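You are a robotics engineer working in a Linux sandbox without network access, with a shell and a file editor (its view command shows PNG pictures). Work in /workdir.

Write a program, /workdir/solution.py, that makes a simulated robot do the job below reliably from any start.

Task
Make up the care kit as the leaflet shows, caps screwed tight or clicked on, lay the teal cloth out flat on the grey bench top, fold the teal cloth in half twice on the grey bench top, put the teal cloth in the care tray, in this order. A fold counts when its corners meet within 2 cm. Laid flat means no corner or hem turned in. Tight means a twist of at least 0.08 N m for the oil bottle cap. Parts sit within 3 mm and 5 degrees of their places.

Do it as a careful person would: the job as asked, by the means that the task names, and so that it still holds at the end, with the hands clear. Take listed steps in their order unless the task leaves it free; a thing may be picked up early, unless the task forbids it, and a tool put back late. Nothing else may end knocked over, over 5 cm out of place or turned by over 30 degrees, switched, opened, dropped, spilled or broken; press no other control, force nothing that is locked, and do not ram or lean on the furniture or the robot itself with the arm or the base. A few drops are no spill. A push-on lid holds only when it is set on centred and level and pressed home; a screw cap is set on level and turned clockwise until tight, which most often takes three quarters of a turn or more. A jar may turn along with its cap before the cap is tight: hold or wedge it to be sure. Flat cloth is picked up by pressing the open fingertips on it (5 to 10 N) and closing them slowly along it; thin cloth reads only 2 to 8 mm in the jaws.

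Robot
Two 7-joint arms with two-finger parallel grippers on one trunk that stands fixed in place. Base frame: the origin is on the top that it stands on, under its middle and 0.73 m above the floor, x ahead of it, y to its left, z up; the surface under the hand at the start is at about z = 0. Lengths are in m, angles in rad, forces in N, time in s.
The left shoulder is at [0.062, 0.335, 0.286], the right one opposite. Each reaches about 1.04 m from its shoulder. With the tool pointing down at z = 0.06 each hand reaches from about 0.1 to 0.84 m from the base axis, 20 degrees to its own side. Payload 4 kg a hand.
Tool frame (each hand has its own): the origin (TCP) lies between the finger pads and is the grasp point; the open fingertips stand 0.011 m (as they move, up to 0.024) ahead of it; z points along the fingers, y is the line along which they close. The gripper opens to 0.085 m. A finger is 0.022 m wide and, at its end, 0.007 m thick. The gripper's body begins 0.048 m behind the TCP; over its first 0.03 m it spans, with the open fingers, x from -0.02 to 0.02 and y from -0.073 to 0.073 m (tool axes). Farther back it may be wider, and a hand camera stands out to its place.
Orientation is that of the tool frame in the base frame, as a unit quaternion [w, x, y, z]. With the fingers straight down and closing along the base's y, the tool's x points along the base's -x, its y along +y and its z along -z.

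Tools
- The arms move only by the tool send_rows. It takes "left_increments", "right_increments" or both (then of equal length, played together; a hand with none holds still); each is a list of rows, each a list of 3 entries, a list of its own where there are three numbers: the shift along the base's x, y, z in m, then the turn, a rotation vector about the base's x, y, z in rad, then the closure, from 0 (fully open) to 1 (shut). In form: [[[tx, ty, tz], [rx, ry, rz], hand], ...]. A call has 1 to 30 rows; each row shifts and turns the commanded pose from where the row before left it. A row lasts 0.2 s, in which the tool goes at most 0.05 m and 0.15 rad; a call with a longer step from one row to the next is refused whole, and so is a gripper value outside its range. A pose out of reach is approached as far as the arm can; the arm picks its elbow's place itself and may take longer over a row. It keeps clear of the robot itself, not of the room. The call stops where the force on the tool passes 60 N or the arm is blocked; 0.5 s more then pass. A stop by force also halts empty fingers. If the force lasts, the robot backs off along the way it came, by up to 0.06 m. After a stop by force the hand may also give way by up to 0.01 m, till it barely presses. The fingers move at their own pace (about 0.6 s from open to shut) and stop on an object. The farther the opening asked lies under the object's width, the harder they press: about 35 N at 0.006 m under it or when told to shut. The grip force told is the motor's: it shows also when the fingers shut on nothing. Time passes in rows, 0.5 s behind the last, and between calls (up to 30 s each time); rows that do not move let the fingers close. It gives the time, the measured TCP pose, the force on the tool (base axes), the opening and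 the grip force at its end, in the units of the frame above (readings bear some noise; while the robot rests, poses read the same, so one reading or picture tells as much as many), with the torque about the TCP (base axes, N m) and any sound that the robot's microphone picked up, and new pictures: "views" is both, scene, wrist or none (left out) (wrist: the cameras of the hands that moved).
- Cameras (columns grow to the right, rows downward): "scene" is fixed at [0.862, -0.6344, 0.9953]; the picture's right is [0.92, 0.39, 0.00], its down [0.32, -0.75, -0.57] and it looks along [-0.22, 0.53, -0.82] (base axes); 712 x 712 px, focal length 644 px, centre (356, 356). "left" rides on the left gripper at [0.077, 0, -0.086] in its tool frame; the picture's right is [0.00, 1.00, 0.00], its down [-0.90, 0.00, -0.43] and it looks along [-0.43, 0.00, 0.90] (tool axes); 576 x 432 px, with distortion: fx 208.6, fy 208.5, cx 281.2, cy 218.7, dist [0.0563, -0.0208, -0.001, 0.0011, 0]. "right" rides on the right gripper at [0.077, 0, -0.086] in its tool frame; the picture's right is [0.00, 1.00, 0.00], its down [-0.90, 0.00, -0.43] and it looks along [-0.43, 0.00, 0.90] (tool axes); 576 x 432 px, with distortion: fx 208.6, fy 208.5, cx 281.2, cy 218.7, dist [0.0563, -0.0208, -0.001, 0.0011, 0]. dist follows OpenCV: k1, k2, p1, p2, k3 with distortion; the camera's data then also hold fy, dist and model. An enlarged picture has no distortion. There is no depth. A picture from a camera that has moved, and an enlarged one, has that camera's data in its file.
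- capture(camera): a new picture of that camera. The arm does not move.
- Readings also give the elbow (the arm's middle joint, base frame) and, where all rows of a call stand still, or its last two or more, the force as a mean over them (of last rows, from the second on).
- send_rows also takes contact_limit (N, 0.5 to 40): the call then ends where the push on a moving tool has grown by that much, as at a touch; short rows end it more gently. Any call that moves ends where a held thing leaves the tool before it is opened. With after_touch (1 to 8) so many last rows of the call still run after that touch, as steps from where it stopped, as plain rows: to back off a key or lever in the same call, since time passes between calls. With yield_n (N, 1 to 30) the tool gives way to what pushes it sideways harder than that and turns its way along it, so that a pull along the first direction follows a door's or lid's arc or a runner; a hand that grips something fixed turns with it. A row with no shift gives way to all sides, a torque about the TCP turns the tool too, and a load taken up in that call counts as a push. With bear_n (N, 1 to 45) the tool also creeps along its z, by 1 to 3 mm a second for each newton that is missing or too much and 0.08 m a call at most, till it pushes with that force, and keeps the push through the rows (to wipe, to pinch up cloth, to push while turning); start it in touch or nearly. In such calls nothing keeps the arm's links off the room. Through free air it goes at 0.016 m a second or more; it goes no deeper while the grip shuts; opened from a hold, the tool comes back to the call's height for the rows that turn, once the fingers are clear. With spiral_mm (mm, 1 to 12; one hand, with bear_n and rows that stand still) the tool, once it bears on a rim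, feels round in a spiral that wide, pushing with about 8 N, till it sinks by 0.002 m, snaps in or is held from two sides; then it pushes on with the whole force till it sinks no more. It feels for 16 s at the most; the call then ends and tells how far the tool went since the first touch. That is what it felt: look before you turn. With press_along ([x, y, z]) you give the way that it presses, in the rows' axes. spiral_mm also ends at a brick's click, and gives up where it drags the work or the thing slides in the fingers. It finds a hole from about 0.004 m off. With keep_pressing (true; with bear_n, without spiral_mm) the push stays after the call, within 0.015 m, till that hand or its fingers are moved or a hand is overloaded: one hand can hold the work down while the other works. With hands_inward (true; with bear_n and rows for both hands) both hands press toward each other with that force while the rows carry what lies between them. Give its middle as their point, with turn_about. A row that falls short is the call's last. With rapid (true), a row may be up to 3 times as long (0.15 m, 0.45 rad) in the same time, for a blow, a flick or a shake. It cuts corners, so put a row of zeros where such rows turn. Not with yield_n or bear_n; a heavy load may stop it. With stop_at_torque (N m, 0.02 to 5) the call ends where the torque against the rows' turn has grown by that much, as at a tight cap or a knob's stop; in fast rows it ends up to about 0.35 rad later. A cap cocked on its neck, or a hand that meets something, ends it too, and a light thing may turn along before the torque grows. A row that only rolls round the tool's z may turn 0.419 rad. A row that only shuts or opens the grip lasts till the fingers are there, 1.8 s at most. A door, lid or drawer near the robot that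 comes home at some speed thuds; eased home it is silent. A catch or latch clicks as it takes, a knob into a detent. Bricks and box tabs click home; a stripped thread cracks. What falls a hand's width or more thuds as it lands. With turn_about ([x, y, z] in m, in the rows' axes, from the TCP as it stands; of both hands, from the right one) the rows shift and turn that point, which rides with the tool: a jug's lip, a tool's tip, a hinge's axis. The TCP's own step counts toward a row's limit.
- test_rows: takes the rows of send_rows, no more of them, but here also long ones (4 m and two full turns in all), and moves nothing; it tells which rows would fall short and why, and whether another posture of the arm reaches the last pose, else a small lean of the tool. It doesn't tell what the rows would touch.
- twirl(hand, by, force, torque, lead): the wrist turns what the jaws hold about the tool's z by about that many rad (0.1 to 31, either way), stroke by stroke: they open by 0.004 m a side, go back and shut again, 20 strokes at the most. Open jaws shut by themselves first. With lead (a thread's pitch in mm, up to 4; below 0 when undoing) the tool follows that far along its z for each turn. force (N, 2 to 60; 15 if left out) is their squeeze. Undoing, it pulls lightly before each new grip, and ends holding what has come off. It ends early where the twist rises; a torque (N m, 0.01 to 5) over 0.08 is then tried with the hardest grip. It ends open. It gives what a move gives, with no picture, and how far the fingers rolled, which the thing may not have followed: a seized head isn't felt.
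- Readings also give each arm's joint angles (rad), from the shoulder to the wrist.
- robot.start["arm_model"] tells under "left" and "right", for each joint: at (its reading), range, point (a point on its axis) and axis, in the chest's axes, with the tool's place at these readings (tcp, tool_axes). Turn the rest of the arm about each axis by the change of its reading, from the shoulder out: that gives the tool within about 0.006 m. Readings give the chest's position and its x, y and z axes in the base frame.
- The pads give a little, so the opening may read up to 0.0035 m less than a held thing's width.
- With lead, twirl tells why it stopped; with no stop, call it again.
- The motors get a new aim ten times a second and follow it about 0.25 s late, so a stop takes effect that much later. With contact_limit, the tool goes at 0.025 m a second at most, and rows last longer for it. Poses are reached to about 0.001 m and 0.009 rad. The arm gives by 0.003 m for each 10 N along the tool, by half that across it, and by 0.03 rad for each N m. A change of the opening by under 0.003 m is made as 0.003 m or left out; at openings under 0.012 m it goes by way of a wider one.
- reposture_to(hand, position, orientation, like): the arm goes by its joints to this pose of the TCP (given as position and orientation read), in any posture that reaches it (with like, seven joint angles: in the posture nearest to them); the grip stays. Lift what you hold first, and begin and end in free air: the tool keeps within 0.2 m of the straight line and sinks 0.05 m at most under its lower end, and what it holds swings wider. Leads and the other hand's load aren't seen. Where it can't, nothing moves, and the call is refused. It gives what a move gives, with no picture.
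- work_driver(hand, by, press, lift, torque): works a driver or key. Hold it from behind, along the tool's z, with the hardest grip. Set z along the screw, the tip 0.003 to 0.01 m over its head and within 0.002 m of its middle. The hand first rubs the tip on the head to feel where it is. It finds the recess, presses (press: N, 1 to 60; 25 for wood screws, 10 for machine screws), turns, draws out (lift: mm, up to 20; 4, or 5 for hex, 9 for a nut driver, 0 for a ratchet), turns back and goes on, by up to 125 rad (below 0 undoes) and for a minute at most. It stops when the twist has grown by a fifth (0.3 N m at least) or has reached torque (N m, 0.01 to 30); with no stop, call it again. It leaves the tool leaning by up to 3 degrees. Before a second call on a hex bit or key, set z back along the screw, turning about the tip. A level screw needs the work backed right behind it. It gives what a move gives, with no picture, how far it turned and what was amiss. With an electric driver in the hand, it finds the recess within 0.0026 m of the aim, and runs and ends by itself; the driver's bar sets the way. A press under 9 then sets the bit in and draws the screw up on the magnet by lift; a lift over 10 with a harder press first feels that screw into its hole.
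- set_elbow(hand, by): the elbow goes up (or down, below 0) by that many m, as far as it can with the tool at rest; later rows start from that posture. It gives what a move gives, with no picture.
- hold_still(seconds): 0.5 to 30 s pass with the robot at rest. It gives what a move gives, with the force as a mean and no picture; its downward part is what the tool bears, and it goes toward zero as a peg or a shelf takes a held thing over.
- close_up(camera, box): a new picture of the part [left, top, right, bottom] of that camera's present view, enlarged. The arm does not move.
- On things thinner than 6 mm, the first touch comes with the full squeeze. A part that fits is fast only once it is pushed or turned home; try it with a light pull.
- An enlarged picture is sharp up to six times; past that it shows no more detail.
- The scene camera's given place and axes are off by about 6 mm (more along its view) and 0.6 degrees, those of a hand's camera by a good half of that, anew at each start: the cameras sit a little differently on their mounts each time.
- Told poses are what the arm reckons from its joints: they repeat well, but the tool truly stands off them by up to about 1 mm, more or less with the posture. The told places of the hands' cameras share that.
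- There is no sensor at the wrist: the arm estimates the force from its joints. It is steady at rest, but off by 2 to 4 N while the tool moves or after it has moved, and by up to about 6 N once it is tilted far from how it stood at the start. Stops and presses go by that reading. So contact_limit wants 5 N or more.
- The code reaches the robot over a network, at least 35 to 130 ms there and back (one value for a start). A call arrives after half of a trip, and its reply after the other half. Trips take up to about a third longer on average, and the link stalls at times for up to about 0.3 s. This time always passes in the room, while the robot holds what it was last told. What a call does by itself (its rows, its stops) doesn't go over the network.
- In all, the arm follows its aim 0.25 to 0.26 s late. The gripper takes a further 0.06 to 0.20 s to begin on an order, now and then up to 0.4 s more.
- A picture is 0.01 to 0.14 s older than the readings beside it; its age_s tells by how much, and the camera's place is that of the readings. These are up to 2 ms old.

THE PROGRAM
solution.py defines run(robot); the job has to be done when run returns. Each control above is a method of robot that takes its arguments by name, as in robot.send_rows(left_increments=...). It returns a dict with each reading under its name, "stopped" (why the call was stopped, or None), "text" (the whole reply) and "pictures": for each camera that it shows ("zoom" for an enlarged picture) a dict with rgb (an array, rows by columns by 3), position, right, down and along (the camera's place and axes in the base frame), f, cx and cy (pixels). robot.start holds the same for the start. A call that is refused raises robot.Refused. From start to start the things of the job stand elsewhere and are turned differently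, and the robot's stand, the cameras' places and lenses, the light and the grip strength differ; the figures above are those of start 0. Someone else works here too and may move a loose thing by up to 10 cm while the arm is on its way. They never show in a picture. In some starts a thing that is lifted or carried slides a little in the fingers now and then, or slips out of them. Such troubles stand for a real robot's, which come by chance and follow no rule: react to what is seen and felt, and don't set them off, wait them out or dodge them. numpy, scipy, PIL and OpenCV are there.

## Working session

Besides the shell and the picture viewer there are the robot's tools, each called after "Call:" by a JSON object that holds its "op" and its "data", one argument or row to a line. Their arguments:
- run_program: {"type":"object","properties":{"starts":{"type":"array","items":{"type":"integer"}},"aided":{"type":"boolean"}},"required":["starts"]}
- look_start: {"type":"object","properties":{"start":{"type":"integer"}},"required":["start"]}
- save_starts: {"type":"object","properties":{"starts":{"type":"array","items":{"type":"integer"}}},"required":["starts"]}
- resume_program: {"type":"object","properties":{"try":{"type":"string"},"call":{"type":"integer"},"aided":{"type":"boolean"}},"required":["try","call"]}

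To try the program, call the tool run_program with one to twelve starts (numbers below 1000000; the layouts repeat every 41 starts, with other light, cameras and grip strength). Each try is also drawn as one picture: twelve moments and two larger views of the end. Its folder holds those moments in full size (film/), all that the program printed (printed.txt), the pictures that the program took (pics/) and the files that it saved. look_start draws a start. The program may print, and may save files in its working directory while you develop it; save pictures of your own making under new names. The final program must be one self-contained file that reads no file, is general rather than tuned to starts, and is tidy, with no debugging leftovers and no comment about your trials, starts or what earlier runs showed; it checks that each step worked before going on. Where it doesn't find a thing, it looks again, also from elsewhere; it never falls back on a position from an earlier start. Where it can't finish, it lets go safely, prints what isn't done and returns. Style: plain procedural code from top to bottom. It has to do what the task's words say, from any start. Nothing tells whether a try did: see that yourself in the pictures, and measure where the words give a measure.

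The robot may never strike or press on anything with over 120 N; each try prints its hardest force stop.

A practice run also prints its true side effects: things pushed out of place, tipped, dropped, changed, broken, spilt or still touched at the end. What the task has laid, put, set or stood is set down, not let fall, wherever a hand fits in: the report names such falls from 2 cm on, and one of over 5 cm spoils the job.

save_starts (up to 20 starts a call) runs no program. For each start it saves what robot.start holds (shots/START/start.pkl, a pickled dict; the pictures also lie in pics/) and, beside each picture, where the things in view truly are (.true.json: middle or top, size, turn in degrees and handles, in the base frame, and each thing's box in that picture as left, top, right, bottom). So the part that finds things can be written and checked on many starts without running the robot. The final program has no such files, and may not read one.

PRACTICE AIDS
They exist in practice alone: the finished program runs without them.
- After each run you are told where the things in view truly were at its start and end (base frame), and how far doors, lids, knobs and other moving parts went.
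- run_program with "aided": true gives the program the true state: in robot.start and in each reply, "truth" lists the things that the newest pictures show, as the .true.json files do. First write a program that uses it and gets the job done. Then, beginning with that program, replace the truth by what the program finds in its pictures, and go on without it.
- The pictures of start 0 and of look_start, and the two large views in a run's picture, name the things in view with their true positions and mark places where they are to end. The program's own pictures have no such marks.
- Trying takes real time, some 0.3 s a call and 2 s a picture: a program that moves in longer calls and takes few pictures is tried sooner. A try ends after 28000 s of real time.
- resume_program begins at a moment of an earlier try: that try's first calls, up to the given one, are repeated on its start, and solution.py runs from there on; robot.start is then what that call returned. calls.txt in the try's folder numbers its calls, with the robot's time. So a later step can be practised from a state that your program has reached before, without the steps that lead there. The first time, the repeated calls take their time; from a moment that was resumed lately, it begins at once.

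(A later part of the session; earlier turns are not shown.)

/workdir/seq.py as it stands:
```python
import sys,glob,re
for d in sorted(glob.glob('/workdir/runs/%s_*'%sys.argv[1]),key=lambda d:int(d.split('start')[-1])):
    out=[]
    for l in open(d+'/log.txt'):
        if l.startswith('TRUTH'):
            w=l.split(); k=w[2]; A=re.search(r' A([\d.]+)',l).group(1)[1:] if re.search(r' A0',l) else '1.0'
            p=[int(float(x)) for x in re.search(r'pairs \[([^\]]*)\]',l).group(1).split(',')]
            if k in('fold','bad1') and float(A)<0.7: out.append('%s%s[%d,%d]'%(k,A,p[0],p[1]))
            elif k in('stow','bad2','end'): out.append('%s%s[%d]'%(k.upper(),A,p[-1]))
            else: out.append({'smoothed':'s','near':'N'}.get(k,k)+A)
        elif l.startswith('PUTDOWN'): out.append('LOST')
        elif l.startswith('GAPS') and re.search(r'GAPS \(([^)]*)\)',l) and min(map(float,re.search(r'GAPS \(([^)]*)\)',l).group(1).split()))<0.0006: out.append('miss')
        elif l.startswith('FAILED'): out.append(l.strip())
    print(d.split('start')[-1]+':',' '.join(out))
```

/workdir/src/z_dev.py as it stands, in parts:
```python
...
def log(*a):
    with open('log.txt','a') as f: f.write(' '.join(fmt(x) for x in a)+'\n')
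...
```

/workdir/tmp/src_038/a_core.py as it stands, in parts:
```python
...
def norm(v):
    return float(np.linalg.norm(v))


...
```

```bash
cd /workdir && cat src/e_run.py src/z_dev.py src/b_sight.py; cat build.sh; ls exp* 2>/dev/null; ls
```

```text
# ---------------------------------------------------------------- the job

def run(robot):
    begin(robot)
    trace("begin", robot)
    to_do = ["make up the kit", "fold the cloth and put it in the tray"]
    try:
        ready_arms()
        make_kit()
        to_do.pop(0)
        put_cloth_away()
        to_do = ["check the kit at the end"]
        survey()
        if len(S["placed"]) < len(NAMES):
            raise Failed("no longer in place: " + ", ".join(name for name in NAMES if name not in S["placed"]))
        print("The kit is made up, and the cloth lies folded in the tray.")
    except (Failed, robot.Refused) as failure:
        if S["held"] and holding(S["held"]):
            set_aside(S["held"])
        part_hands()
        print("Not done: %s (%s)." % ("; ".join(to_do), failure))
    trace("finish")

# ---- development helpers
import time, pickle, os
from PIL import Image
T0=time.time(); CNT=[0]; TRUTH={}
def fmt(x):
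    if isinstance(x,np.ndarray): return str(np.round(x,4).tolist())
    if isinstance(x,(float,np.floating)): return str(round(float(x),4))
    if isinstance(x,(list,tuple)): return '('+' '.join(fmt(y) for y in x)+')'
    if isinstance(x,dict): return '{'+' '.join(str(k)+':'+fmt(y) for k,y in x.items())+'}'
    return str(x)
def log(*a):
    with open('log.txt','a') as f: f.write(' '.join(fmt(x) for x in a)+'\n')
def keep_truth(reply):
    for t in reply.get('truth') or []:
        TRUTH[t['name']+(' top' if 'top' in t and t['name']=='care tray' else '')]=t
def trace(kind,*a):
    if kind=='move':
        reply,poses=a; off={h:miss(h)>0.014 for h in poses}
        keep_truth(reply); S['clock']=reply['clock']
        extra=reply['text'].split('chest axes')[1].split('\n',1)[1:]
        log('  mv t=%.1f w=%d'%(reply['clock'],time.time()-T0),*[(h[0],len(poses[h]),S[h]['p'],'e',np.round(1000*(S[h]['p']-S[h]['aim']),1),'gap',S[h]['gap'],S[h]['squeeze'],'F',S[h]['force'],'q7',S[h]['q'][6],'el',round(S[h]['elbow'][2],3),'OFF' if off[h] else '') for h in poses],*[e[:400].replace('\n',' ') for e in extra if not e.startswith('stops so far') or reply['stopped']])
    elif kind=='snap':
        reply,v=a
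        keep_truth(reply)
        CNT[0]+=1; v['id']=CNT[0]
        ok,buf=cv2.imencode('.png',v['rgb'][...,::-1]); open('v%03d.png'%CNT[0],'wb').write(buf.tobytes())
        pickle.dump(dict({k:x for k,x in v.items() if k!='rgb'},truth=dict(TRUTH)),open('v%03d.pkl'%CNT[0],'wb'))
        log('  snap',CNT[0],v['camera'])
    elif kind=='test':
        if 'every row' not in a[0]: log('  test',a[0][:330].replace('\n',' '))
    elif kind=='found':
        n=a[0]; t=TRUTH.get(TN[n])
        if n not in S['things']: log('NOTFOUND',*a)
        else:
            c,R=S['things'][n]
            log('found',n,a[1],middle_of(n,c,R),'tilt %.1f yaw %.0f'%(np.degrees(np.arccos(min(1,R[2,2]))),np.degrees(bearing(R[:,0]))),*(('err',np.round(1000*(middle_of(n,c,R)-t['centre']),1),t['tilt'],t['yaw']) if t else ()))
    elif kind=='survey':
        log('SURVEY t=%d'%(time.time()-T0),[(n,np.round(np.array(off_seat(n))*(1000,1000,57),1)) for n in S['placed'][-1:] if n in S['things']])
    elif kind=='stage':
        snap('scene',a[1],a[2]); C=np.array(TRUTH['teal cloth']['own_corners']) if 'teal cloth' in TRUTH else None
        if C is not None: log('STAGE',a[0],CNT[0],np.round(1000*C).astype(int).tolist(),np.round(1000*np.sort([norm(C[i]-C[j]) for i in range(4) for j in range(i)])).astype(int).tolist())
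    elif kind=='way': S.setdefault('ways',[]).append(a)
    elif kind=='waysin': log('WAYSIN',[w for w in sorted(S.pop('ways'),key=lambda w:w[0])[:2]])
    elif kind=='begin': keep_truth(a[0].start); S['sid']=start_id(); S['wall']=4000
    elif kind=='finish':
        snap('scene',S['tray'][0],0.2); log('FINISH',S.get('clock'),time.time()-T0)
        for k,t in TRUTH.items():
            if k in TN.values() or k in ('care tray','teal cloth'): log('END',t)
    elif kind=='img':
        Image.fromarray(a[1]).save('d%03d_%s.png'%(CNT[0],a[0]))
    else: log(kind,*a)
IDS={(0.4754, 0.432, 0.3127): 0, (0.3919, 0.5143, 0.3505): 1, (0.4647, 0.5045, 0.2773): 2, (0.3949, 0.3744, 0.3131): 3, (0.4372, 0.4503, 0.3449): 4, (0.4168, 0.3496, 0.292): 5, (0.4627, 0.4927, 0.2627): 6, (0.4794, 0.5658, 0.2987): 7, (0.442, 0.4768, 0.2466): 8, (0.4069, 0.477, 0.3294): 9, (0.4994, 0.4907, 0.326): 10, (0.4241, 0.5352, 0.335): 11, (0.4317, 0.4536, 0.2793): 12, (0.516, 0.4579, 0.2992): 13, (0.4185, 0.4665, 0.3023): 14, (0.4406, 0.4909, 0.2819): 15, (0.4945, 0.5117, 0.2654): 16, (0.4664, 0.5258, 0.2838): 17, (0.2601, 0.7613, 0.2477): 18, (0.4245, 0.4613, 0.2662): 19, (0.4976, 0.4952, 0.251): 20, (0.4447, 0.4432, 0.2562): 21, (0.3929, 0.427, 0.3225): 22, (0.4583, 0.5027, 0.334): 23, (0.4159, 0.4688, 0.2643): 24, (0.4575, 0.5974, 0.2679): 25, (0.4112, 0.4731, 0.278): 26, (0.3949, 0.4362, 0.3239): 27, (0.4059, 0.4524, 0.288): 28, (0.3978, 0.3708, 0.3398): 29}
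def start_id(): return IDS.get(tuple(S["robot"].start["left_position"]),-1)

def dev_begin(robot):
    if 'left_position' not in robot.start or 'right_position' not in robot.start: robot.start.update(robot.hold_still(seconds=0.5))
    begin(robot); keep_truth(robot.start); S['sid']=start_id(); S['wall']=4000
    if not all(c in (robot.start.get('pictures') or {}) for c in ('left','right','scene')):
        pics={}
        for c in ('left','right','scene'):
            r=note(robot.capture(camera=c)); pics[c]=r['pictures'][c]; keep_truth(r)
        S['first']=dict(note(robot.hold_still(seconds=0.5)),pictures=pics)
    for h in HANDS:
        if S[h]['gap']<0.012: S[h]['grip']=1.0
class Enough(Failed): pass
def show(P,marks=(),text=''):
    v=S['dbg']; centre=at(P.mean(0),0); centre=free_middle() if centre[1]<0.15 else centre; half=0.24
    img,_=plan_view(v,centre,half,0.003); img=np.clip(img*(130/max(np.median(img[img>0]),1)),0,255).astype(np.uint8)
    def px(k): q=((vec(*k[:2])-centre[:2]+half)*1000).astype(int); return int(q[1]),int(q[0])
    t=TRUTH.get('teal cloth'); text='%d %s A%.2f'%(S['sid'],text,spread(P))
    for q in P[::6]: cv2.circle(img,px(q),1,(255,255,255),-1)
    if t:
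        for i,k in enumerate(t['own_corners']):
            cv2.circle(img,px(k),4,(255,0,0),2); cv2.putText(img,'%d'%i,(px(k)[0]+5,px(k)[1]),0,0.8,(255,255,0),2)
        C=np.array(t['own_corners']); d=np.sort([norm(C[i]-C[j]) for i in range(4) for j in range(i)])
        log('TRUTH',text,t['lies_open'],t['top_z'],'pairs',np.round(1000*d),t['own_corners']); text+=' o%.2f'%(t['lies_open'])
    for m in marks: cv2.circle(img,px(m),9,(255,255,255),3)
    img=np.ascontiguousarray(img[20:460]); cv2.putText(img,text,(3,435),0,0.9,(255,255,255),2)
    S['shown']=S.get('shown',0)+1
    trace('img','%02d_plan'%S['shown'],img)
    if (S.get('clock',0)>S.get('until',1e9) or time.time()-T0>S.get('wall',1e9)) and text.split()[1] in ('ends','hem','scr','one'): raise Enough()
def drawn(v,name,c,R):
    img=v['rgb'].copy(); P,n=edges_of(name)(c,R,v)
    for u in project(v,c+P@R.T):
        if in_picture(v,u): img[int(round(u[1])),int(round(u[0]))]=(0,255,0)
    return img
TN={OIL:'worktop oil bottle',SOAP:'wood soap bottle',TIN:'beeswax tin',OIL_CAP:'oil bottle cap',SOAP_CAP:'soap bottle cap',LID:'beeswax tin lid'}

def run_no():
    import re
    m=re.findall(r'(\d\d\d)_',os.getcwd()); return int(m[-1]) if m else -1


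# ---------------------------------------------------------------- fitting shapes to pictures

def rings(*levels, square=0.0):
    """The corners of a convex piece, from (height, radius) pairs in mm; square pushes each quarter outward."""
    a = (np.arange(48) + 0.5) * np.pi / 24
    x, y = np.cos(a), np.sin(a)
    return np.vstack([np.column_stack([r * x + square * np.sign(x), r * y + square * np.sign(y), z + 0 * a])
                      for z, r in levels]) / 1000


def along_loop(points, way, step):
    """Points at even steps round a closed loop, measured along its image "way"; gives their segments too."""
    run = np.r_[0, np.cumsum(np.linalg.norm(np.roll(way, -1, 0) - way, axis=1))]
    place = np.interp(np.arange(step / 2, run[-1], step), run, np.arange(len(run)))
    k = place.astype(int) % len(points)
    return points[k] + (place % 1)[:, None] * (np.roll(points, -1, 0) - points)[k], k


def hull_in(v, points):
    """The outline of a convex piece in a picture: its corners' numbers, their pixels and the outward normals."""
    uv = project(v, points)
    order = cv2.convexHull(uv.astype(np.float32), returnPoints=False)[:, 0]
    sides = np.roll(uv[order], -1, 0) - uv[order]
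    return order, uv[order], sides[:, ::-1] * (1, -1) / (np.linalg.norm(sides, axis=1)[:, None] + 1e-9)


def covered(pixels, hull, margin):
    _, uv, normals = hull
    return (pixels @ normals.T - (uv * normals).sum(1)).max(1) < margin


def silhouette(pieces, c, R, v):
    """Points of a thing's outline in its own frame, with the outward normals in the picture."""
    hulls = [hull_in(v, c + piece @ R.T) for piece in pieces]
    step = max(2.0, 0.0015 * v["f"] / norm(c - v["p"]))
    points, normals = [], []
    for piece, hull in zip(pieces, hulls):
        P, k = along_loop(piece[hull[0]], hull[1], step)
        keep = np.ones(len(P), bool)
        for other in hulls:
            if other is not hull and np.ptp(piece[:, 2]) > 0:
                keep &= ~covered(project(v, c + P @ R.T), other, 0.2)
        points.append(P[keep])
        normals.append(hull[2][k][keep])
    return np.vstack(points), np.vstack(normals)


def sample(image, uv):
    return cv2.remap(image, uv.astype(np.float32), None, cv2.INTER_LINEAR, borderMode=cv2.BORDER_REPLICATE)


def in_picture(v, uv, margin=3):
    return ((uv > margin) & (uv < vec(*v["rgb"].shape[1::-1]) - margin - 1)).all(-1)


def smooth(v):
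    if "smooth" not in v:
        v["smooth"] = cv2.GaussianBlur(v["rgb"].astype(np.float32), (0, 0), 0.7)
    return v["smooth"]


def nearest_edges(image, uv, normals, reach):
    """Looks across each pixel for a strong edge nearby; gives the way to it and how clear it is, from 0 to 1."""
    step = max(0.5, reach / 16)
    offsets = np.arange(-int(reach / step) - 3, int(reach / step) + 4) * step
    line = sample(image, uv[:, None] + offsets[:, None] * normals[:, None])
    if line.ndim == 2:
        change = np.maximum(line[:, :-4] - line[:, 4:], 0)
    else:
        jump = line[:, :-4] - line[:, 4:]
        change = np.linalg.norm(jump - 0.5 * jump.mean(2, keepdims=True), axis=2)
    before, here, after = change[:, :-2], change[:, 1:-1], change[:, 2:]
    merit = np.sqrt(here) * ((here >= before) & (here >= after)) * (1 - 0.6 * (offsets[3:-3] / reach) ** 2)
    k = (np.arange(len(uv)), merit.argmax(1))
    shift = 0.5 * (before - after)[k] / np.minimum((before - 2 * here + after)[k], -1e-6)
    return offsets[3:-3][k[1]] + step * np.clip(shift, -1, 1), np.clip((here[k] - 3) / 12, 0, 1) * (merit[k] > 0)


def fit(edges, c, R, views, reaches, loose, image=smooth, mount=None):
    """Moves a thing from the pose c, R till its edges lie on those of the pictures.

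    reaches: how far to look in each round. loose: how far the pose may stray, along and about its own axes.
    With mount, the camera's place on the hand is fitted too. Gives the pose, the share of the edges seen, the mount.
    """
    spans = np.r_[loose, [] if mount is None else [0.004] * 3 + [0.007] * 3]
    x = np.r_[np.zeros(6), [] if mount is None else mount] / spans

    def state(x):
        x = x * spans
        return c + R @ x[:3], R @ rot(x[3:6]), views if mount is None else [mounted(v, x[6:]) for v in views]

    def gaps(x):
        c1, R1, posed = state(x)
        return np.concatenate([((project(posed[k], c1 + P @ R1.T) - goal) * normals).sum(1)
                               for k, P, normals, goal, _, _ in matches])

    for reach in reaches:
        c1, R1, posed = state(x)
        matches = []
        for k, v in enumerate(posed):
            P, normals = edges(c1, R1, v)
            uv = project(v, c1 + P @ R1.T)
            keep = in_picture(v, uv) & ((c1 + P @ R1.T - v["p"]) @ v["R"][:, 2] > 0.03)
            if keep.sum() > 5:
                pixels = max(2.0, reach * v["f"] / ((c1 - v["p"]) @ v["R"][:, 2]))
                way, clear = nearest_edges(image(views[k]), uv[keep], normals[keep], pixels)
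                matches.append((k, P[keep], normals[keep], uv[keep] + way[:, None] * normals[keep], clear, pixels / 4 + 0 * way))
        if not matches:
            return c, R, 0.0, mount
        clear, scale = (np.concatenate([m[i] for m in matches]) for i in (4, 5))
        r = gaps(x)
        J = np.column_stack([(gaps(x + 1e-3 * e) - r) / 1e-3 for e in np.eye(len(x))])
        change = 0 * x
        for _ in range(5):
            w = 0.2 * clear / scale ** 2 / (1 + ((r + J @ change) / scale) ** 2)
            change = -np.linalg.solve(J.T * w @ J + np.eye(len(x)), J.T @ (w * r) + x)
        x = x + change
    seen = float(np.mean(clear * (abs(gaps(x)) < 1.5 * scale)))
    return state(x)[:2] + (seen, None if mount is None else (x * spans)[6:])
#!/bin/bash
cd /workdir; cat src/*.py "$@" > solution.py; python3 -c "import ast;ast.parse(open('solution.py').read())"; wc -l solution.py; date
c1.py
c10.py
c2.py
c3.py
c4.py
c5.py
c6.py
c7.py
c8.py
c9.py
cl.py
e1.py
e2.py
f1.py
f2.py
f3.py
f4.py
f5.py
k1.py
k2.py
k3.py
k4.py
mv.py
t1.py
build.sh
clampstat.py
corn.py
corn2.py
corn3.py
cz.py
dec.py
dec2.py
dec3.py
exp
fl.sh
flapstat.py
foldline.py
fs.py
hang.py
hs.py
inner.py
inner2.py
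inner3.py
kk.py
kl.sh
kv.py
laid.py
lay.py
lay2.py
lay3.py
lg.sh
mkset.py
mm.py
mock.py
mockc.py
mockf.py
mockk.py
mv.py
pics
plans.py
pre2.py
runs
seq.py
sheet.py
shots
solution.py
src
start0
stg.py
tmp
tools.py
ver.py
vs.py
zc.py
```

```bash
cd /workdir && python3 seq.py 038 2>&1 | cut -c1-900; cat exp/f5.py; cat lay3.py | head -50
```

```text
41: ends.24 hem.27 scr.61 scr.77 scr.88 N.95 brushed.95 s.97 s.97 s.99 flat.99 slid1.97 slid1.96 fold1.50 slid2.50 slid2.50 fold2.25 slid4.26 slid4.26 stowed.24 END.24[14] one.25 ends.25 scr.51 scr.77 N.94 s.96 s.95 s.93 scr.93 N.98 s.95 scr.95 N.94 s.97 s.98 centred.98 s.99 flat.99 slid1.96 slid1.96 fold1.50 slid2.50 slid2.50 fold2.25 slid4.25 stowed.24 END.24[7]
43: 
47: ends.20 ends.23 one.22 ends.27 hem.34 scr.41 scr.76 N.94 s.96 s.96 s.97 s.98 flat.98 slid1.98 fold1.50 slid2.50 slid2.50 fold2.25 slid4.25 slid4.24 stowed.25 END.25[26] one.27 one.17 one.21 one.21 ends.20 one.23 ends.21 ends.23 one.18 ends.26
48: ends.22 ends.22 scr.40 scr.85 N.93 brushed.93 centred.94 scr.94 N.90 brushed.91 scr.91 N.93 s.96 s.97 s.97 s.98 flat.98 slid1.96 fold1.50 slid2.50 slid2.50 fold2.26 slid4.25 stowed.23 END.23[13] one.24 ends.28 hem.28 one.31 ends.45 scr.52 scr.81 N.96 brushed.97 s.98 s.99 s1.0 flat1.0 slid1.98 fold1.50 scr.50 scr.47 hem.91 scr.93 scr.91
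49: one.18 ends.30 scr.48 scr.67 N.90 brushed.91 hem.91 N.95 brushed.96 scr.96 N.95 s.99 s.99 flat.99 slid1.98 fold1.50 slid2.50 slid2.50 slid2.49 fold2.25 slid4.25 stowed.23 END.23[18] one.24 one.16 one.17 one.15 ends.22 hem.26 miss hem.29 hem.41 scr.80 scr.95 N.93 brushed.96 scr.96 N.93 brushed.97 scr.97 N.95 brushed.97 scr.97
50: ends.20 ends.21 scr.26 hem.33 scr.39 scr.66 N.84 brushed.85 s.91 s.91 s.93 scr.93 N.96 s.97 s.97 s.98 s.99 s.99 flat.99 slid1.97 fold1.50 slid2.50 slid2.50 fold2.25 slid4.25 stowed.24 END.24[23]
52: ends.21 scr.37 scr.75 N.95 brushed.95 s.97 s.97 s.98 s.98 flat.98 slid1.96 fold1.49 slid2.49 slid2.50 slid2.50 fold2.25 slid4.25 stowed.24 END.24[24] one.25 ends.20 ends.20 one.21 one.26 one.26 ends.27 scr.32 hem.35 scr.88 N.97 brushed.98 s.97 s.97 s.97 s.97 s.97 s.97 scr.97 N.95 brushed.96 s.95 s.96 s.96 scr.96 N.97 brushed.97 s.97 s.97 scr.97 N.94 brushed.97 centred.98 scr.98 N.93 brushed.94 s.97 s.96 s.94 s.96 s.96 s.96 s.97 scr.97
54: one.16 ends.27 hem.59 N.96 s.97 s.98 s.98 flat.98 slid1.98 fold1.49 slid2.49 slid2.49 fold2.26 slid4.26 stowed.25 END.25[15]
60: ends.21 ends.22 hem.32 scr.83 N.93 s.97 s.98 s.98 flat.98 slid1.98 fold1.50 slid2.50 slid2.50 slid2.50 fold2.25 ends.26 scr.40 scr.44 N.93 s.96 centred.96 s.96 s.97 s.97 flat.97 slid1.96 fold1.50 slid2.50 slid2.50 fold2.26 slid4.25 one.21 one.26 ends.30 ends.18 LOST one.21 ends.20 ends.23 hem.37
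65: ends.26 hem.47 N.97 s.98 s.99 flat.99 slid1.99 fold1.50 slid2.50 slid2.50 fold2.26 slid4.25 stowed.24 END.25[19] one.26 ends.24 scr.28 scr.55 scr.50 one.56 ends.43 scr.45 hem.59 N.95 s.95 s.96 s.97 s.96 s.98 scr.98 N.97 brushed.98 centred.99 s.99 flat.99 slid1.98 fold1.50 slid2.50 slid2.50 slid2.50 fold2.26 slid4.26 stowed.23 END.23[28] one.24 one.18 one.23 ends.26 one.23
67: one.19 ends.19 ends.23 hem.45 hem.46 N.94 s.97 s.98 s.99 flat.99 slid1.98 fold1.51 slid2.50 slid2.50 fold2.25 slid4.25 stowed.21 END.22[30] one.23 ends.28 hem.34 scr.83 N.96 s.98 s.98 s.99 flat.99 slid1.99 fold1.51 slid2.50 slid2.50 fold2.27 ends.27 scr.29 one.30 ends.34 scr.28 hem.63
68: ends.26 scr.32 hem.43 scr.48 scr.90 N.93 brushed.95 centred.96 s.97 s.98 s.98 flat.98 slid1.97 slid1.96 fold1.48 scr.48 scr.44 one.50 ends.40 hem.31 one.44 ends.41 hem.59 N.89 brushed.93 scr.93 N.94 brushed.96 scr.96 N.95 brushed.96 s.98 s.99 s.99 flat.99 slid1.99 fold1.49 scr.49 hem.50 one.47 ends.31 hem.27 one.33 ends.31 hem.29 scr.62
def run(robot):
    dev_begin(robot); S['wall']=1400; S['trailing']=EY
    sid=S['sid']
    log('T',T)
    try:
        ready_arms(); calibrate_left()
        S['things']={n:seat_of(n) for n in NAMES}
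        while True:
            P=open_cloth(); show(P,[],'flat')
            chain(P)
    except Enough: pass
    except Failed as e:
        log('FAILED',e); print('FAILED',e)
import sys,re,glob,numpy as np
def tup(s): return np.array(eval(s[s.index('(('):s.index('))')+2].replace(') (','),(').replace(' ',',')),float)
def f(a): return '('+' '.join('%3d'%x for x in np.round(a))+')'
rows={}
for run in sys.argv[1:]:
  for d in sorted(glob.glob('/workdir/runs/%s_start*'%run),key=lambda d:int(d.split('start')[1])):
    L=open(d+'/log.txt').read().split('\n'); ev=[]
    for l in L:
        if l.startswith('TRUTH'): ev.append((l.split()[2],1000*tup(l)))
        elif l.startswith('STAGE'): ev.append((l.split()[1],tup(l)))
        elif l.startswith('WAYSIN'): ev.append(('way',float(re.search(r'\) (\S+)',l).group(1))))
    for i,(t,C) in enumerate(ev):
        if t!='fold1': continue
        H=[c for n,c in ev[:i] if n=='hang'][-1]; o=np.argsort(H[:,2]); bot,top=o[:2],o[2:]
        top=top[np.argsort(-H[top,1])]; bot=bot[np.argsort(-H[bot,1])]
        lay=[bot[0],top[0],top[1],bot[1]]   # layers 1..4 from the bottom
        rest=ev[i+1:]; names=[n for n,_ in rest]
        if 'flat' in names: rest=rest[:names.index('flat')]; names=names[:len(rest)]
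        if 'fold2' not in names: continue
        e1=C[top[0]]-C[bot[0]]; e2=C[top[1]]-C[bot[1]]
        # u outward across fold 1, v outward along it
        out={'f1':np.array([[-e1[0],e1[1]],[-e2[0],-e2[1]]])}
        F=rest[names.index('fold2')][1][lay]; out['f2']=np.column_stack([-F[:,1],-F[:,0],F[:,2]])
        k=names.index('fold2')
        if 'end' in names:
            k2=names.index('end'); seg=rest[k:k2+1]; a=[c for n,c in seg if n=='way'][-1]; w=np.array([np.cos(a),np.sin(a)]); r=np.array([w[1],-w[0]])
            for n in ('slid4','clamped'):
                X=[c for m,c in seg if m==n][-1][lay]; out[n]=np.column_stack([X[:,0],-X[:,1],X[:,2]])
            for n in ('laid','end'):
                X=[c for m,c in seg if m==n][-1][lay]; out[n]=np.column_stack([X[:,:2]@w,X[:,:2]@r,X[:,2]])
        s='%s %2s e(2-1)%s e(3-4)%s'%(run,d.split('start')[1],f(out['f1'][0]),f(out['f1'][1]))
        for n in ('f2','clamped','end'):
            if n in out:
                X=out[n]-np.r_[out[n][0,:2],0]; mx=max(np.linalg.norm(a-b) for a in X for b in X)
                s+=' |%s u%s v%s %d'%(n[:2],f(X[1:,0]),f(X[1:,1]),mx)
                if mx<55: rows.setdefault(n,[]).append((out['f1'],X,out))
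        print(s)
np.set_printoptions(precision=1,suppress=True,linewidth=200)
R=rows['f2']
A=np.array([[*(X[1,:2]-e[0]),*(X[2,:2]-X[3,:2]-e[1]),*((X[2,:2]+X[3,:2]-X[1,:2])/2)] for e,X,_ in R])
print('fold2: d(2-1) u v, d(3-4) u v, top pair - bottom pair u v\n',A.mean(0),A.std(0))
for a,b in (('f2','slid4'),('slid4','clamped'),('clamped','laid'),('laid','end'),('f2','end')):
    D=np.array([(o[b]-o[a])[:,:2]-(o[b]-o[a])[:,:2].mean(0) for _,_,o in rows['end']])
    print(a,b,len(D),'u',D[:,:,0].mean(0),D[:,:,0].std(0),'v',D[:,:,1].mean(0),D[:,:,1].std(0))
```

```bash
cd /workdir && cat corn2.py && python3 corn2.py end 038 && cat exp/f4.py | head -60
```

```text
import sys,re,pickle,glob,numpy as np,cv2
from PIL import Image
exec(open('/workdir/solution.py').read())
def load(d,k):
    v=pickle.load(open(d+'/v%03d.pkl'%k,'rb')); v['rgb']=np.array(Image.open(d+'/v%03d.png'%k).convert('RGB')); return v
def tup(s): return np.array(eval(s[s.index('(('):s.index('))')+2].replace(') (','),(').replace(' ',',')),float)
def cases(runs,tags):
  for run in runs:
    for d in sorted(glob.glob('/workdir/runs/%s_start*'%run),key=lambda d:int(d.split('start')[1])):
        L=open(d+'/log.txt').read().split('\n')
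        for i,l in enumerate(L):
            if l.startswith('TRUTH') and l.split()[2] in tags and L[i+1].startswith('  snap'):
                k=int(L[i+1].split()[1]); yield run,d,d.split('start')[1],l.split()[2],tup(l),load(d,k-1),load(d,k)
if __name__=='__main__':
    ims=[]; N=330
    for run,d,s,tag,C,v0,v in cases(sys.argv[2:],sys.argv[1].split(',')):
        mx=1000*max(norm(a-b) for a in C for b in C)
        if mx>60: continue
        c=np.median(C,0); u=project(v,c[None])[0]; r=int(0.04*v['f']/((c-v['p'])@v['R'][:,2]))
        im=cv2.getRectSubPix(v['rgb'],(2*r,2*r),tuple(map(float,u))); k=N/(2*r); im=cv2.resize(im,(N,N),interpolation=cv2.INTER_CUBIC)
        im=np.clip(im*(110/np.median(im[...,1])),0,255).astype(np.uint8)
        for p in project(v,C): cv2.circle(im,tuple(int(x) for x in (p-u)*k+N/2),2,(255,0,0),-1)
        cv2.putText(im,'%s %s %s %d px%d'%(run,s,tag,mx,2*r),(3,14),0,0.5,(255,255,0),1); ims.append(im)
    while len(ims)%5: ims.append(0*ims[0])
    Image.fromarray(np.vstack([np.hstack(ims[i:i+5]) for i in range(0,len(ims),5)])).save('/workdir/tmp/m.png')
def seen(P,text,r=0.2):
    show(P,[],text); snap('left',P.mean(0),r,0.0); snap('scene',P.mean(0),r,0.0); return P
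def chain(P):
    P=seen(fold(P,EX,1),'fold1'); lies_folded(P,CLOTH,CLOTH/2)
    if not 0.44<spread(P)<0.6: return
    P=seen(fold(P,-EY,2),'fold2',0.12); lies_folded(P,CLOTH/2,CLOTH/2)
    if not 0.2<spread(P)<0.32: return
    if stow(P):
        P=seen(look_at_cloth(S['tray'][0]-0.035*S['tray'][1][:,1],0.01),'end',0.12); lies_folded(P,CLOTH/2,CLOTH/2)
```

View /workdir/tmp/m.png

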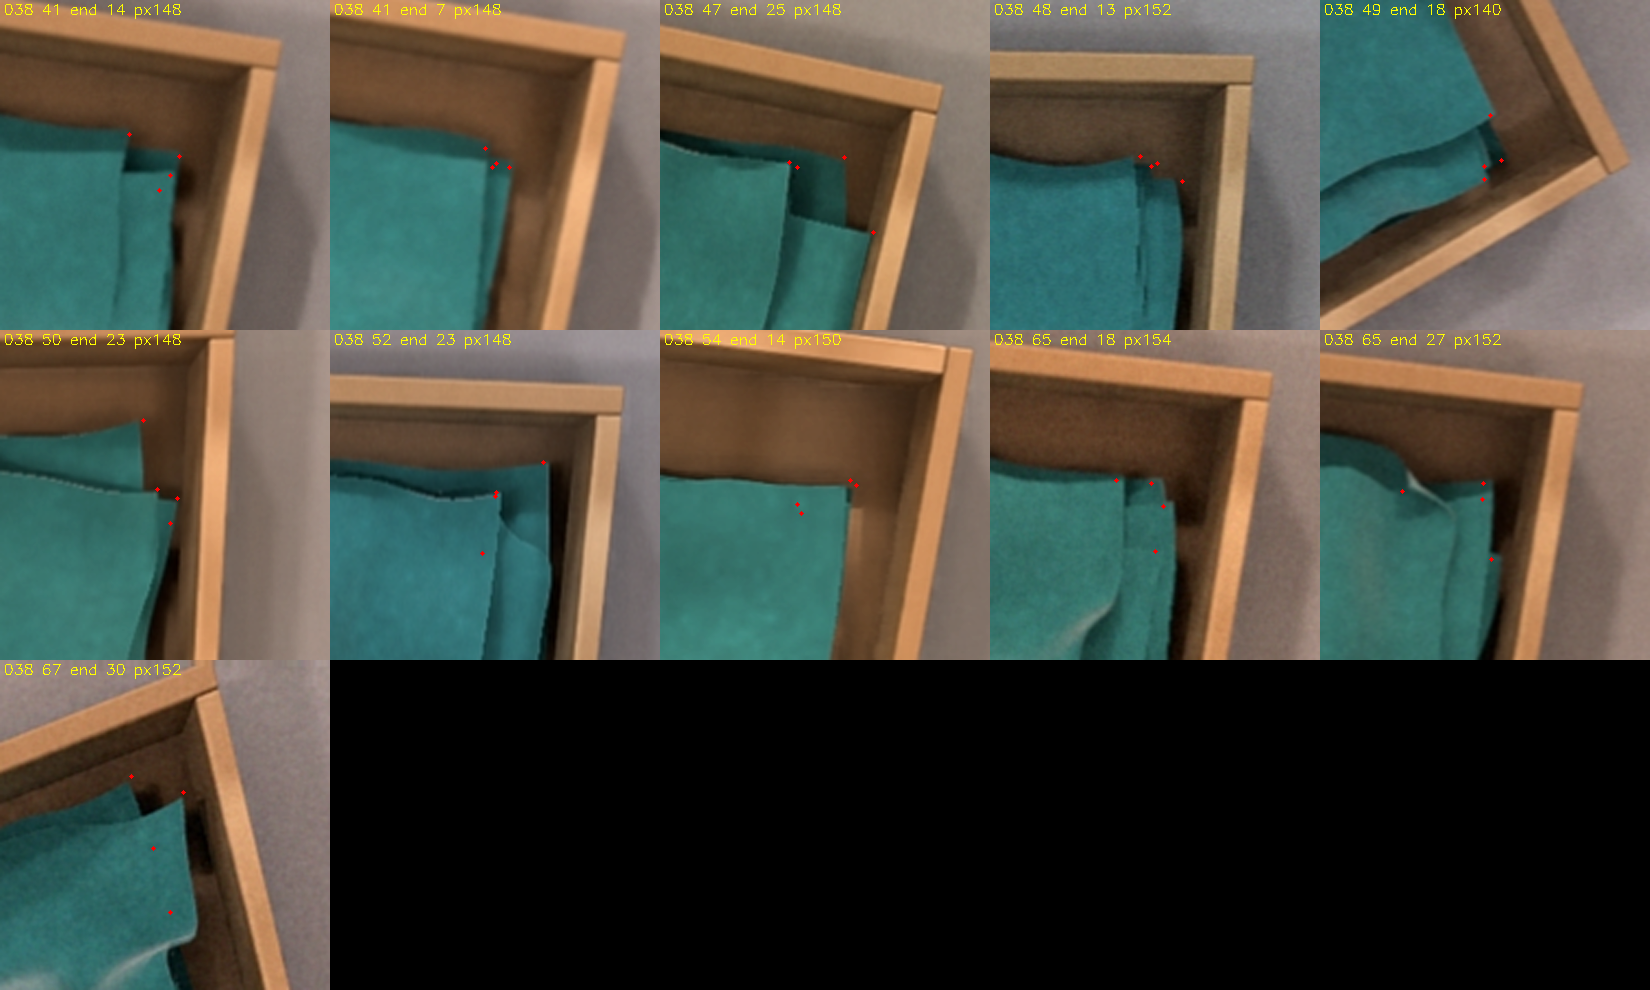

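```bash
cd /workdir && cat > gapstat.py <<'EOF'
import sys,re,glob,numpy as np
def tup(s): return np.array(eval(s[s.index('(('):s.index('))')+2].replace(') (','),(').replace(' ',',')),float)
for run in sys.argv[1:]:
  for d in sorted(glob.glob('/workdir/runs/%s_start*'%run),key=lambda d:int(d.split('start')[1])):
    L=open(d+'/log.txt').read().split('\n'); g=None; out=[]
    for i,l in enumerate(L):
        if l.startswith('GAPS'): g=l.split(')')[0][6:]
        if l.startswith('TRUTH') and l.split()[2] in ('fold1','fold2','end'):
            C=1000*tup(l); D=np.sort([np.linalg.norm(C[i]-C[j]) for i in range(4) for j in range(i)])
            t=l.split()[2]
            out.append('%s[%s]%s'%(t,g,np.round(D[:2]).astype(int) if t=='fold1' else int(D[-1])))
    print(run,d.split('start')[1],' '.join(out))
EOF
python3 gapstat.py 036 037 038
```

```text
036 4 fold1[0.0017 0.0017][9 9] fold2[0.0107 0.002]24 end[0.0032 0.0029]84
036 5 
036 6 fold1[0.0012 0.0016][13 18] fold2[0.0019 0.0019]23 end[0.0029 0.0029]33
036 7 fold1[0.0015 0.0015][ 6 17] fold2[0.0019 0.0019]12 end[0.0028 0.0031]10
036 9 fold1[0.0016 0.0016][3 4] fold2[0.0099 0.0019]13 end[0.0099 0.0032]29
036 10 
036 11 fold1[0.0017 0.0011][18 19] fold2[0.002 0.0017]124 end[0.0017 0.002]147
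036 12 fold1[0.0015 0.0015][ 5 11] fold2[0.002 0.002]18 end[0.0092 0.0029]15
036 13 fold1[0.0012 0.0016][ 9 20] fold2[0.0019 0.0019]23 end[0.0024 0.0024]30
036 19 fold1[0.0016 0.0016][16 23] fold2[0.0019 0.0019]31 end[0.0115 0.0026]44
036 25 fold1[0.0015 0.0015][ 9 17] fold2[0.002 0.002]21 end[0.002 0.0024]36
036 29 fold1[0.0019 0.0016][5 6] fold2[0.0019 0.0016]13 end[0.0056 0.0032]24
037 1 
037 8 fold1[0.0091 0.0016][15 18] fold2[0.0045 0.0019]9 end[0.0067 0.0032]10
037 10 fold1[0.0016 0.0013][ 6 10] fold2[0.0109 0.0016]20 end[0.0104 0.0029]22
037 12 fold1[0.0015 0.0015][ 6 20] fold2[0.0024 0.002]16 end[0.0059 0.0029]19
037 14 fold1[0.0016 0.0016][5 8] fold2[0.0024 0.002]10 end[0.0044 0.0032]17
037 16 fold1[0.0015 0.0015][ 7 10] fold2[0.0025 0.0019]16 end[0.0047 0.0031]12
037 17 fold1[0.0015 0.0015][7 8] fold2[0.0025 0.002]7 end[0.0107 0.0027]7
037 18 fold1[0.0016 0.0016][ 6 10] fold2[0.002 0.002]8
037 20 fold1[0.0019 0.0017][3 5] fold2[0.0024 0.0019]22 end[0.0048 0.0019]185
037 21 fold1[0.0019 0.0017][ 5 17] fold2[0.0017 0.0019]13
037 22 fold1[0.0018 0.0018][4 4] fold2[0.0021 0.0021]10 end[0.0038 0.0032]12
037 23 fold1[0.0016 0.0016][ 5 10] fold2[0.0024 0.002]12 end[0.0048 0.0032]9
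038 41 fold1[0.0016 0.0016][ 9 22] fold2[0.002 0.002]19 end[0.0064 0.0032]14 fold1[0.0016 0.0016][3 7] fold2[0.002 0.002]7 end[0.0096 0.0032]7
038 43 
038 47 fold1[0.0016 0.0016][13 14] fold2[0.0016 0.002]22 end[0.0023 0.0032]25
038 48 fold1[0.0015 0.0015][ 5 15] fold2[0.0021 0.0021]8 end[0.0111 0.0033]13 fold1[0.0015 0.0015][10 17]
038 49 fold1[0.0016 0.0016][14 17] fold2[0.0112 0.0024]14 end[0.0024 0.0032]18
038 50 fold1[0.0013 0.0017][ 6 13] fold2[0.0021 0.0021]19 end[0.0036 0.0027]23
038 52 fold1[0.0016 0.0016][ 8 17] fold2[0.002 0.002]22 end[0.0112 0.0032]23
038 54 fold1[0.0015 0.0015][3 6] fold2[0.002 0.002]20 end[0.0071 0.0027]14
038 60 fold1[0.0015 0.0015][ 6 12] fold2[0.002 0.002]11 fold1[0.0015 0.0015][10 14] fold2[0.002 0.002]12
038 65 fold1[0.0016 0.0016][ 8 11] fold2[0.0029 0.002]13 end[0.0023 0.0029]18 fold1[0.002 0.0016][11 22] fold2[0.0112 0.002]23 end[0.0112 0.0029]27
038 67 fold1[0.0015 0.0015][ 8 13] fold2[0.002 0.002]22 end[0.0024 0.0033]30 fold1[0.0015 0.0015][10 12] fold2[0.0015 0.002]26
038 68 fold1[0.0015 0.0015][10 13] fold1[0.0015 0.0015][ 4 13]
```

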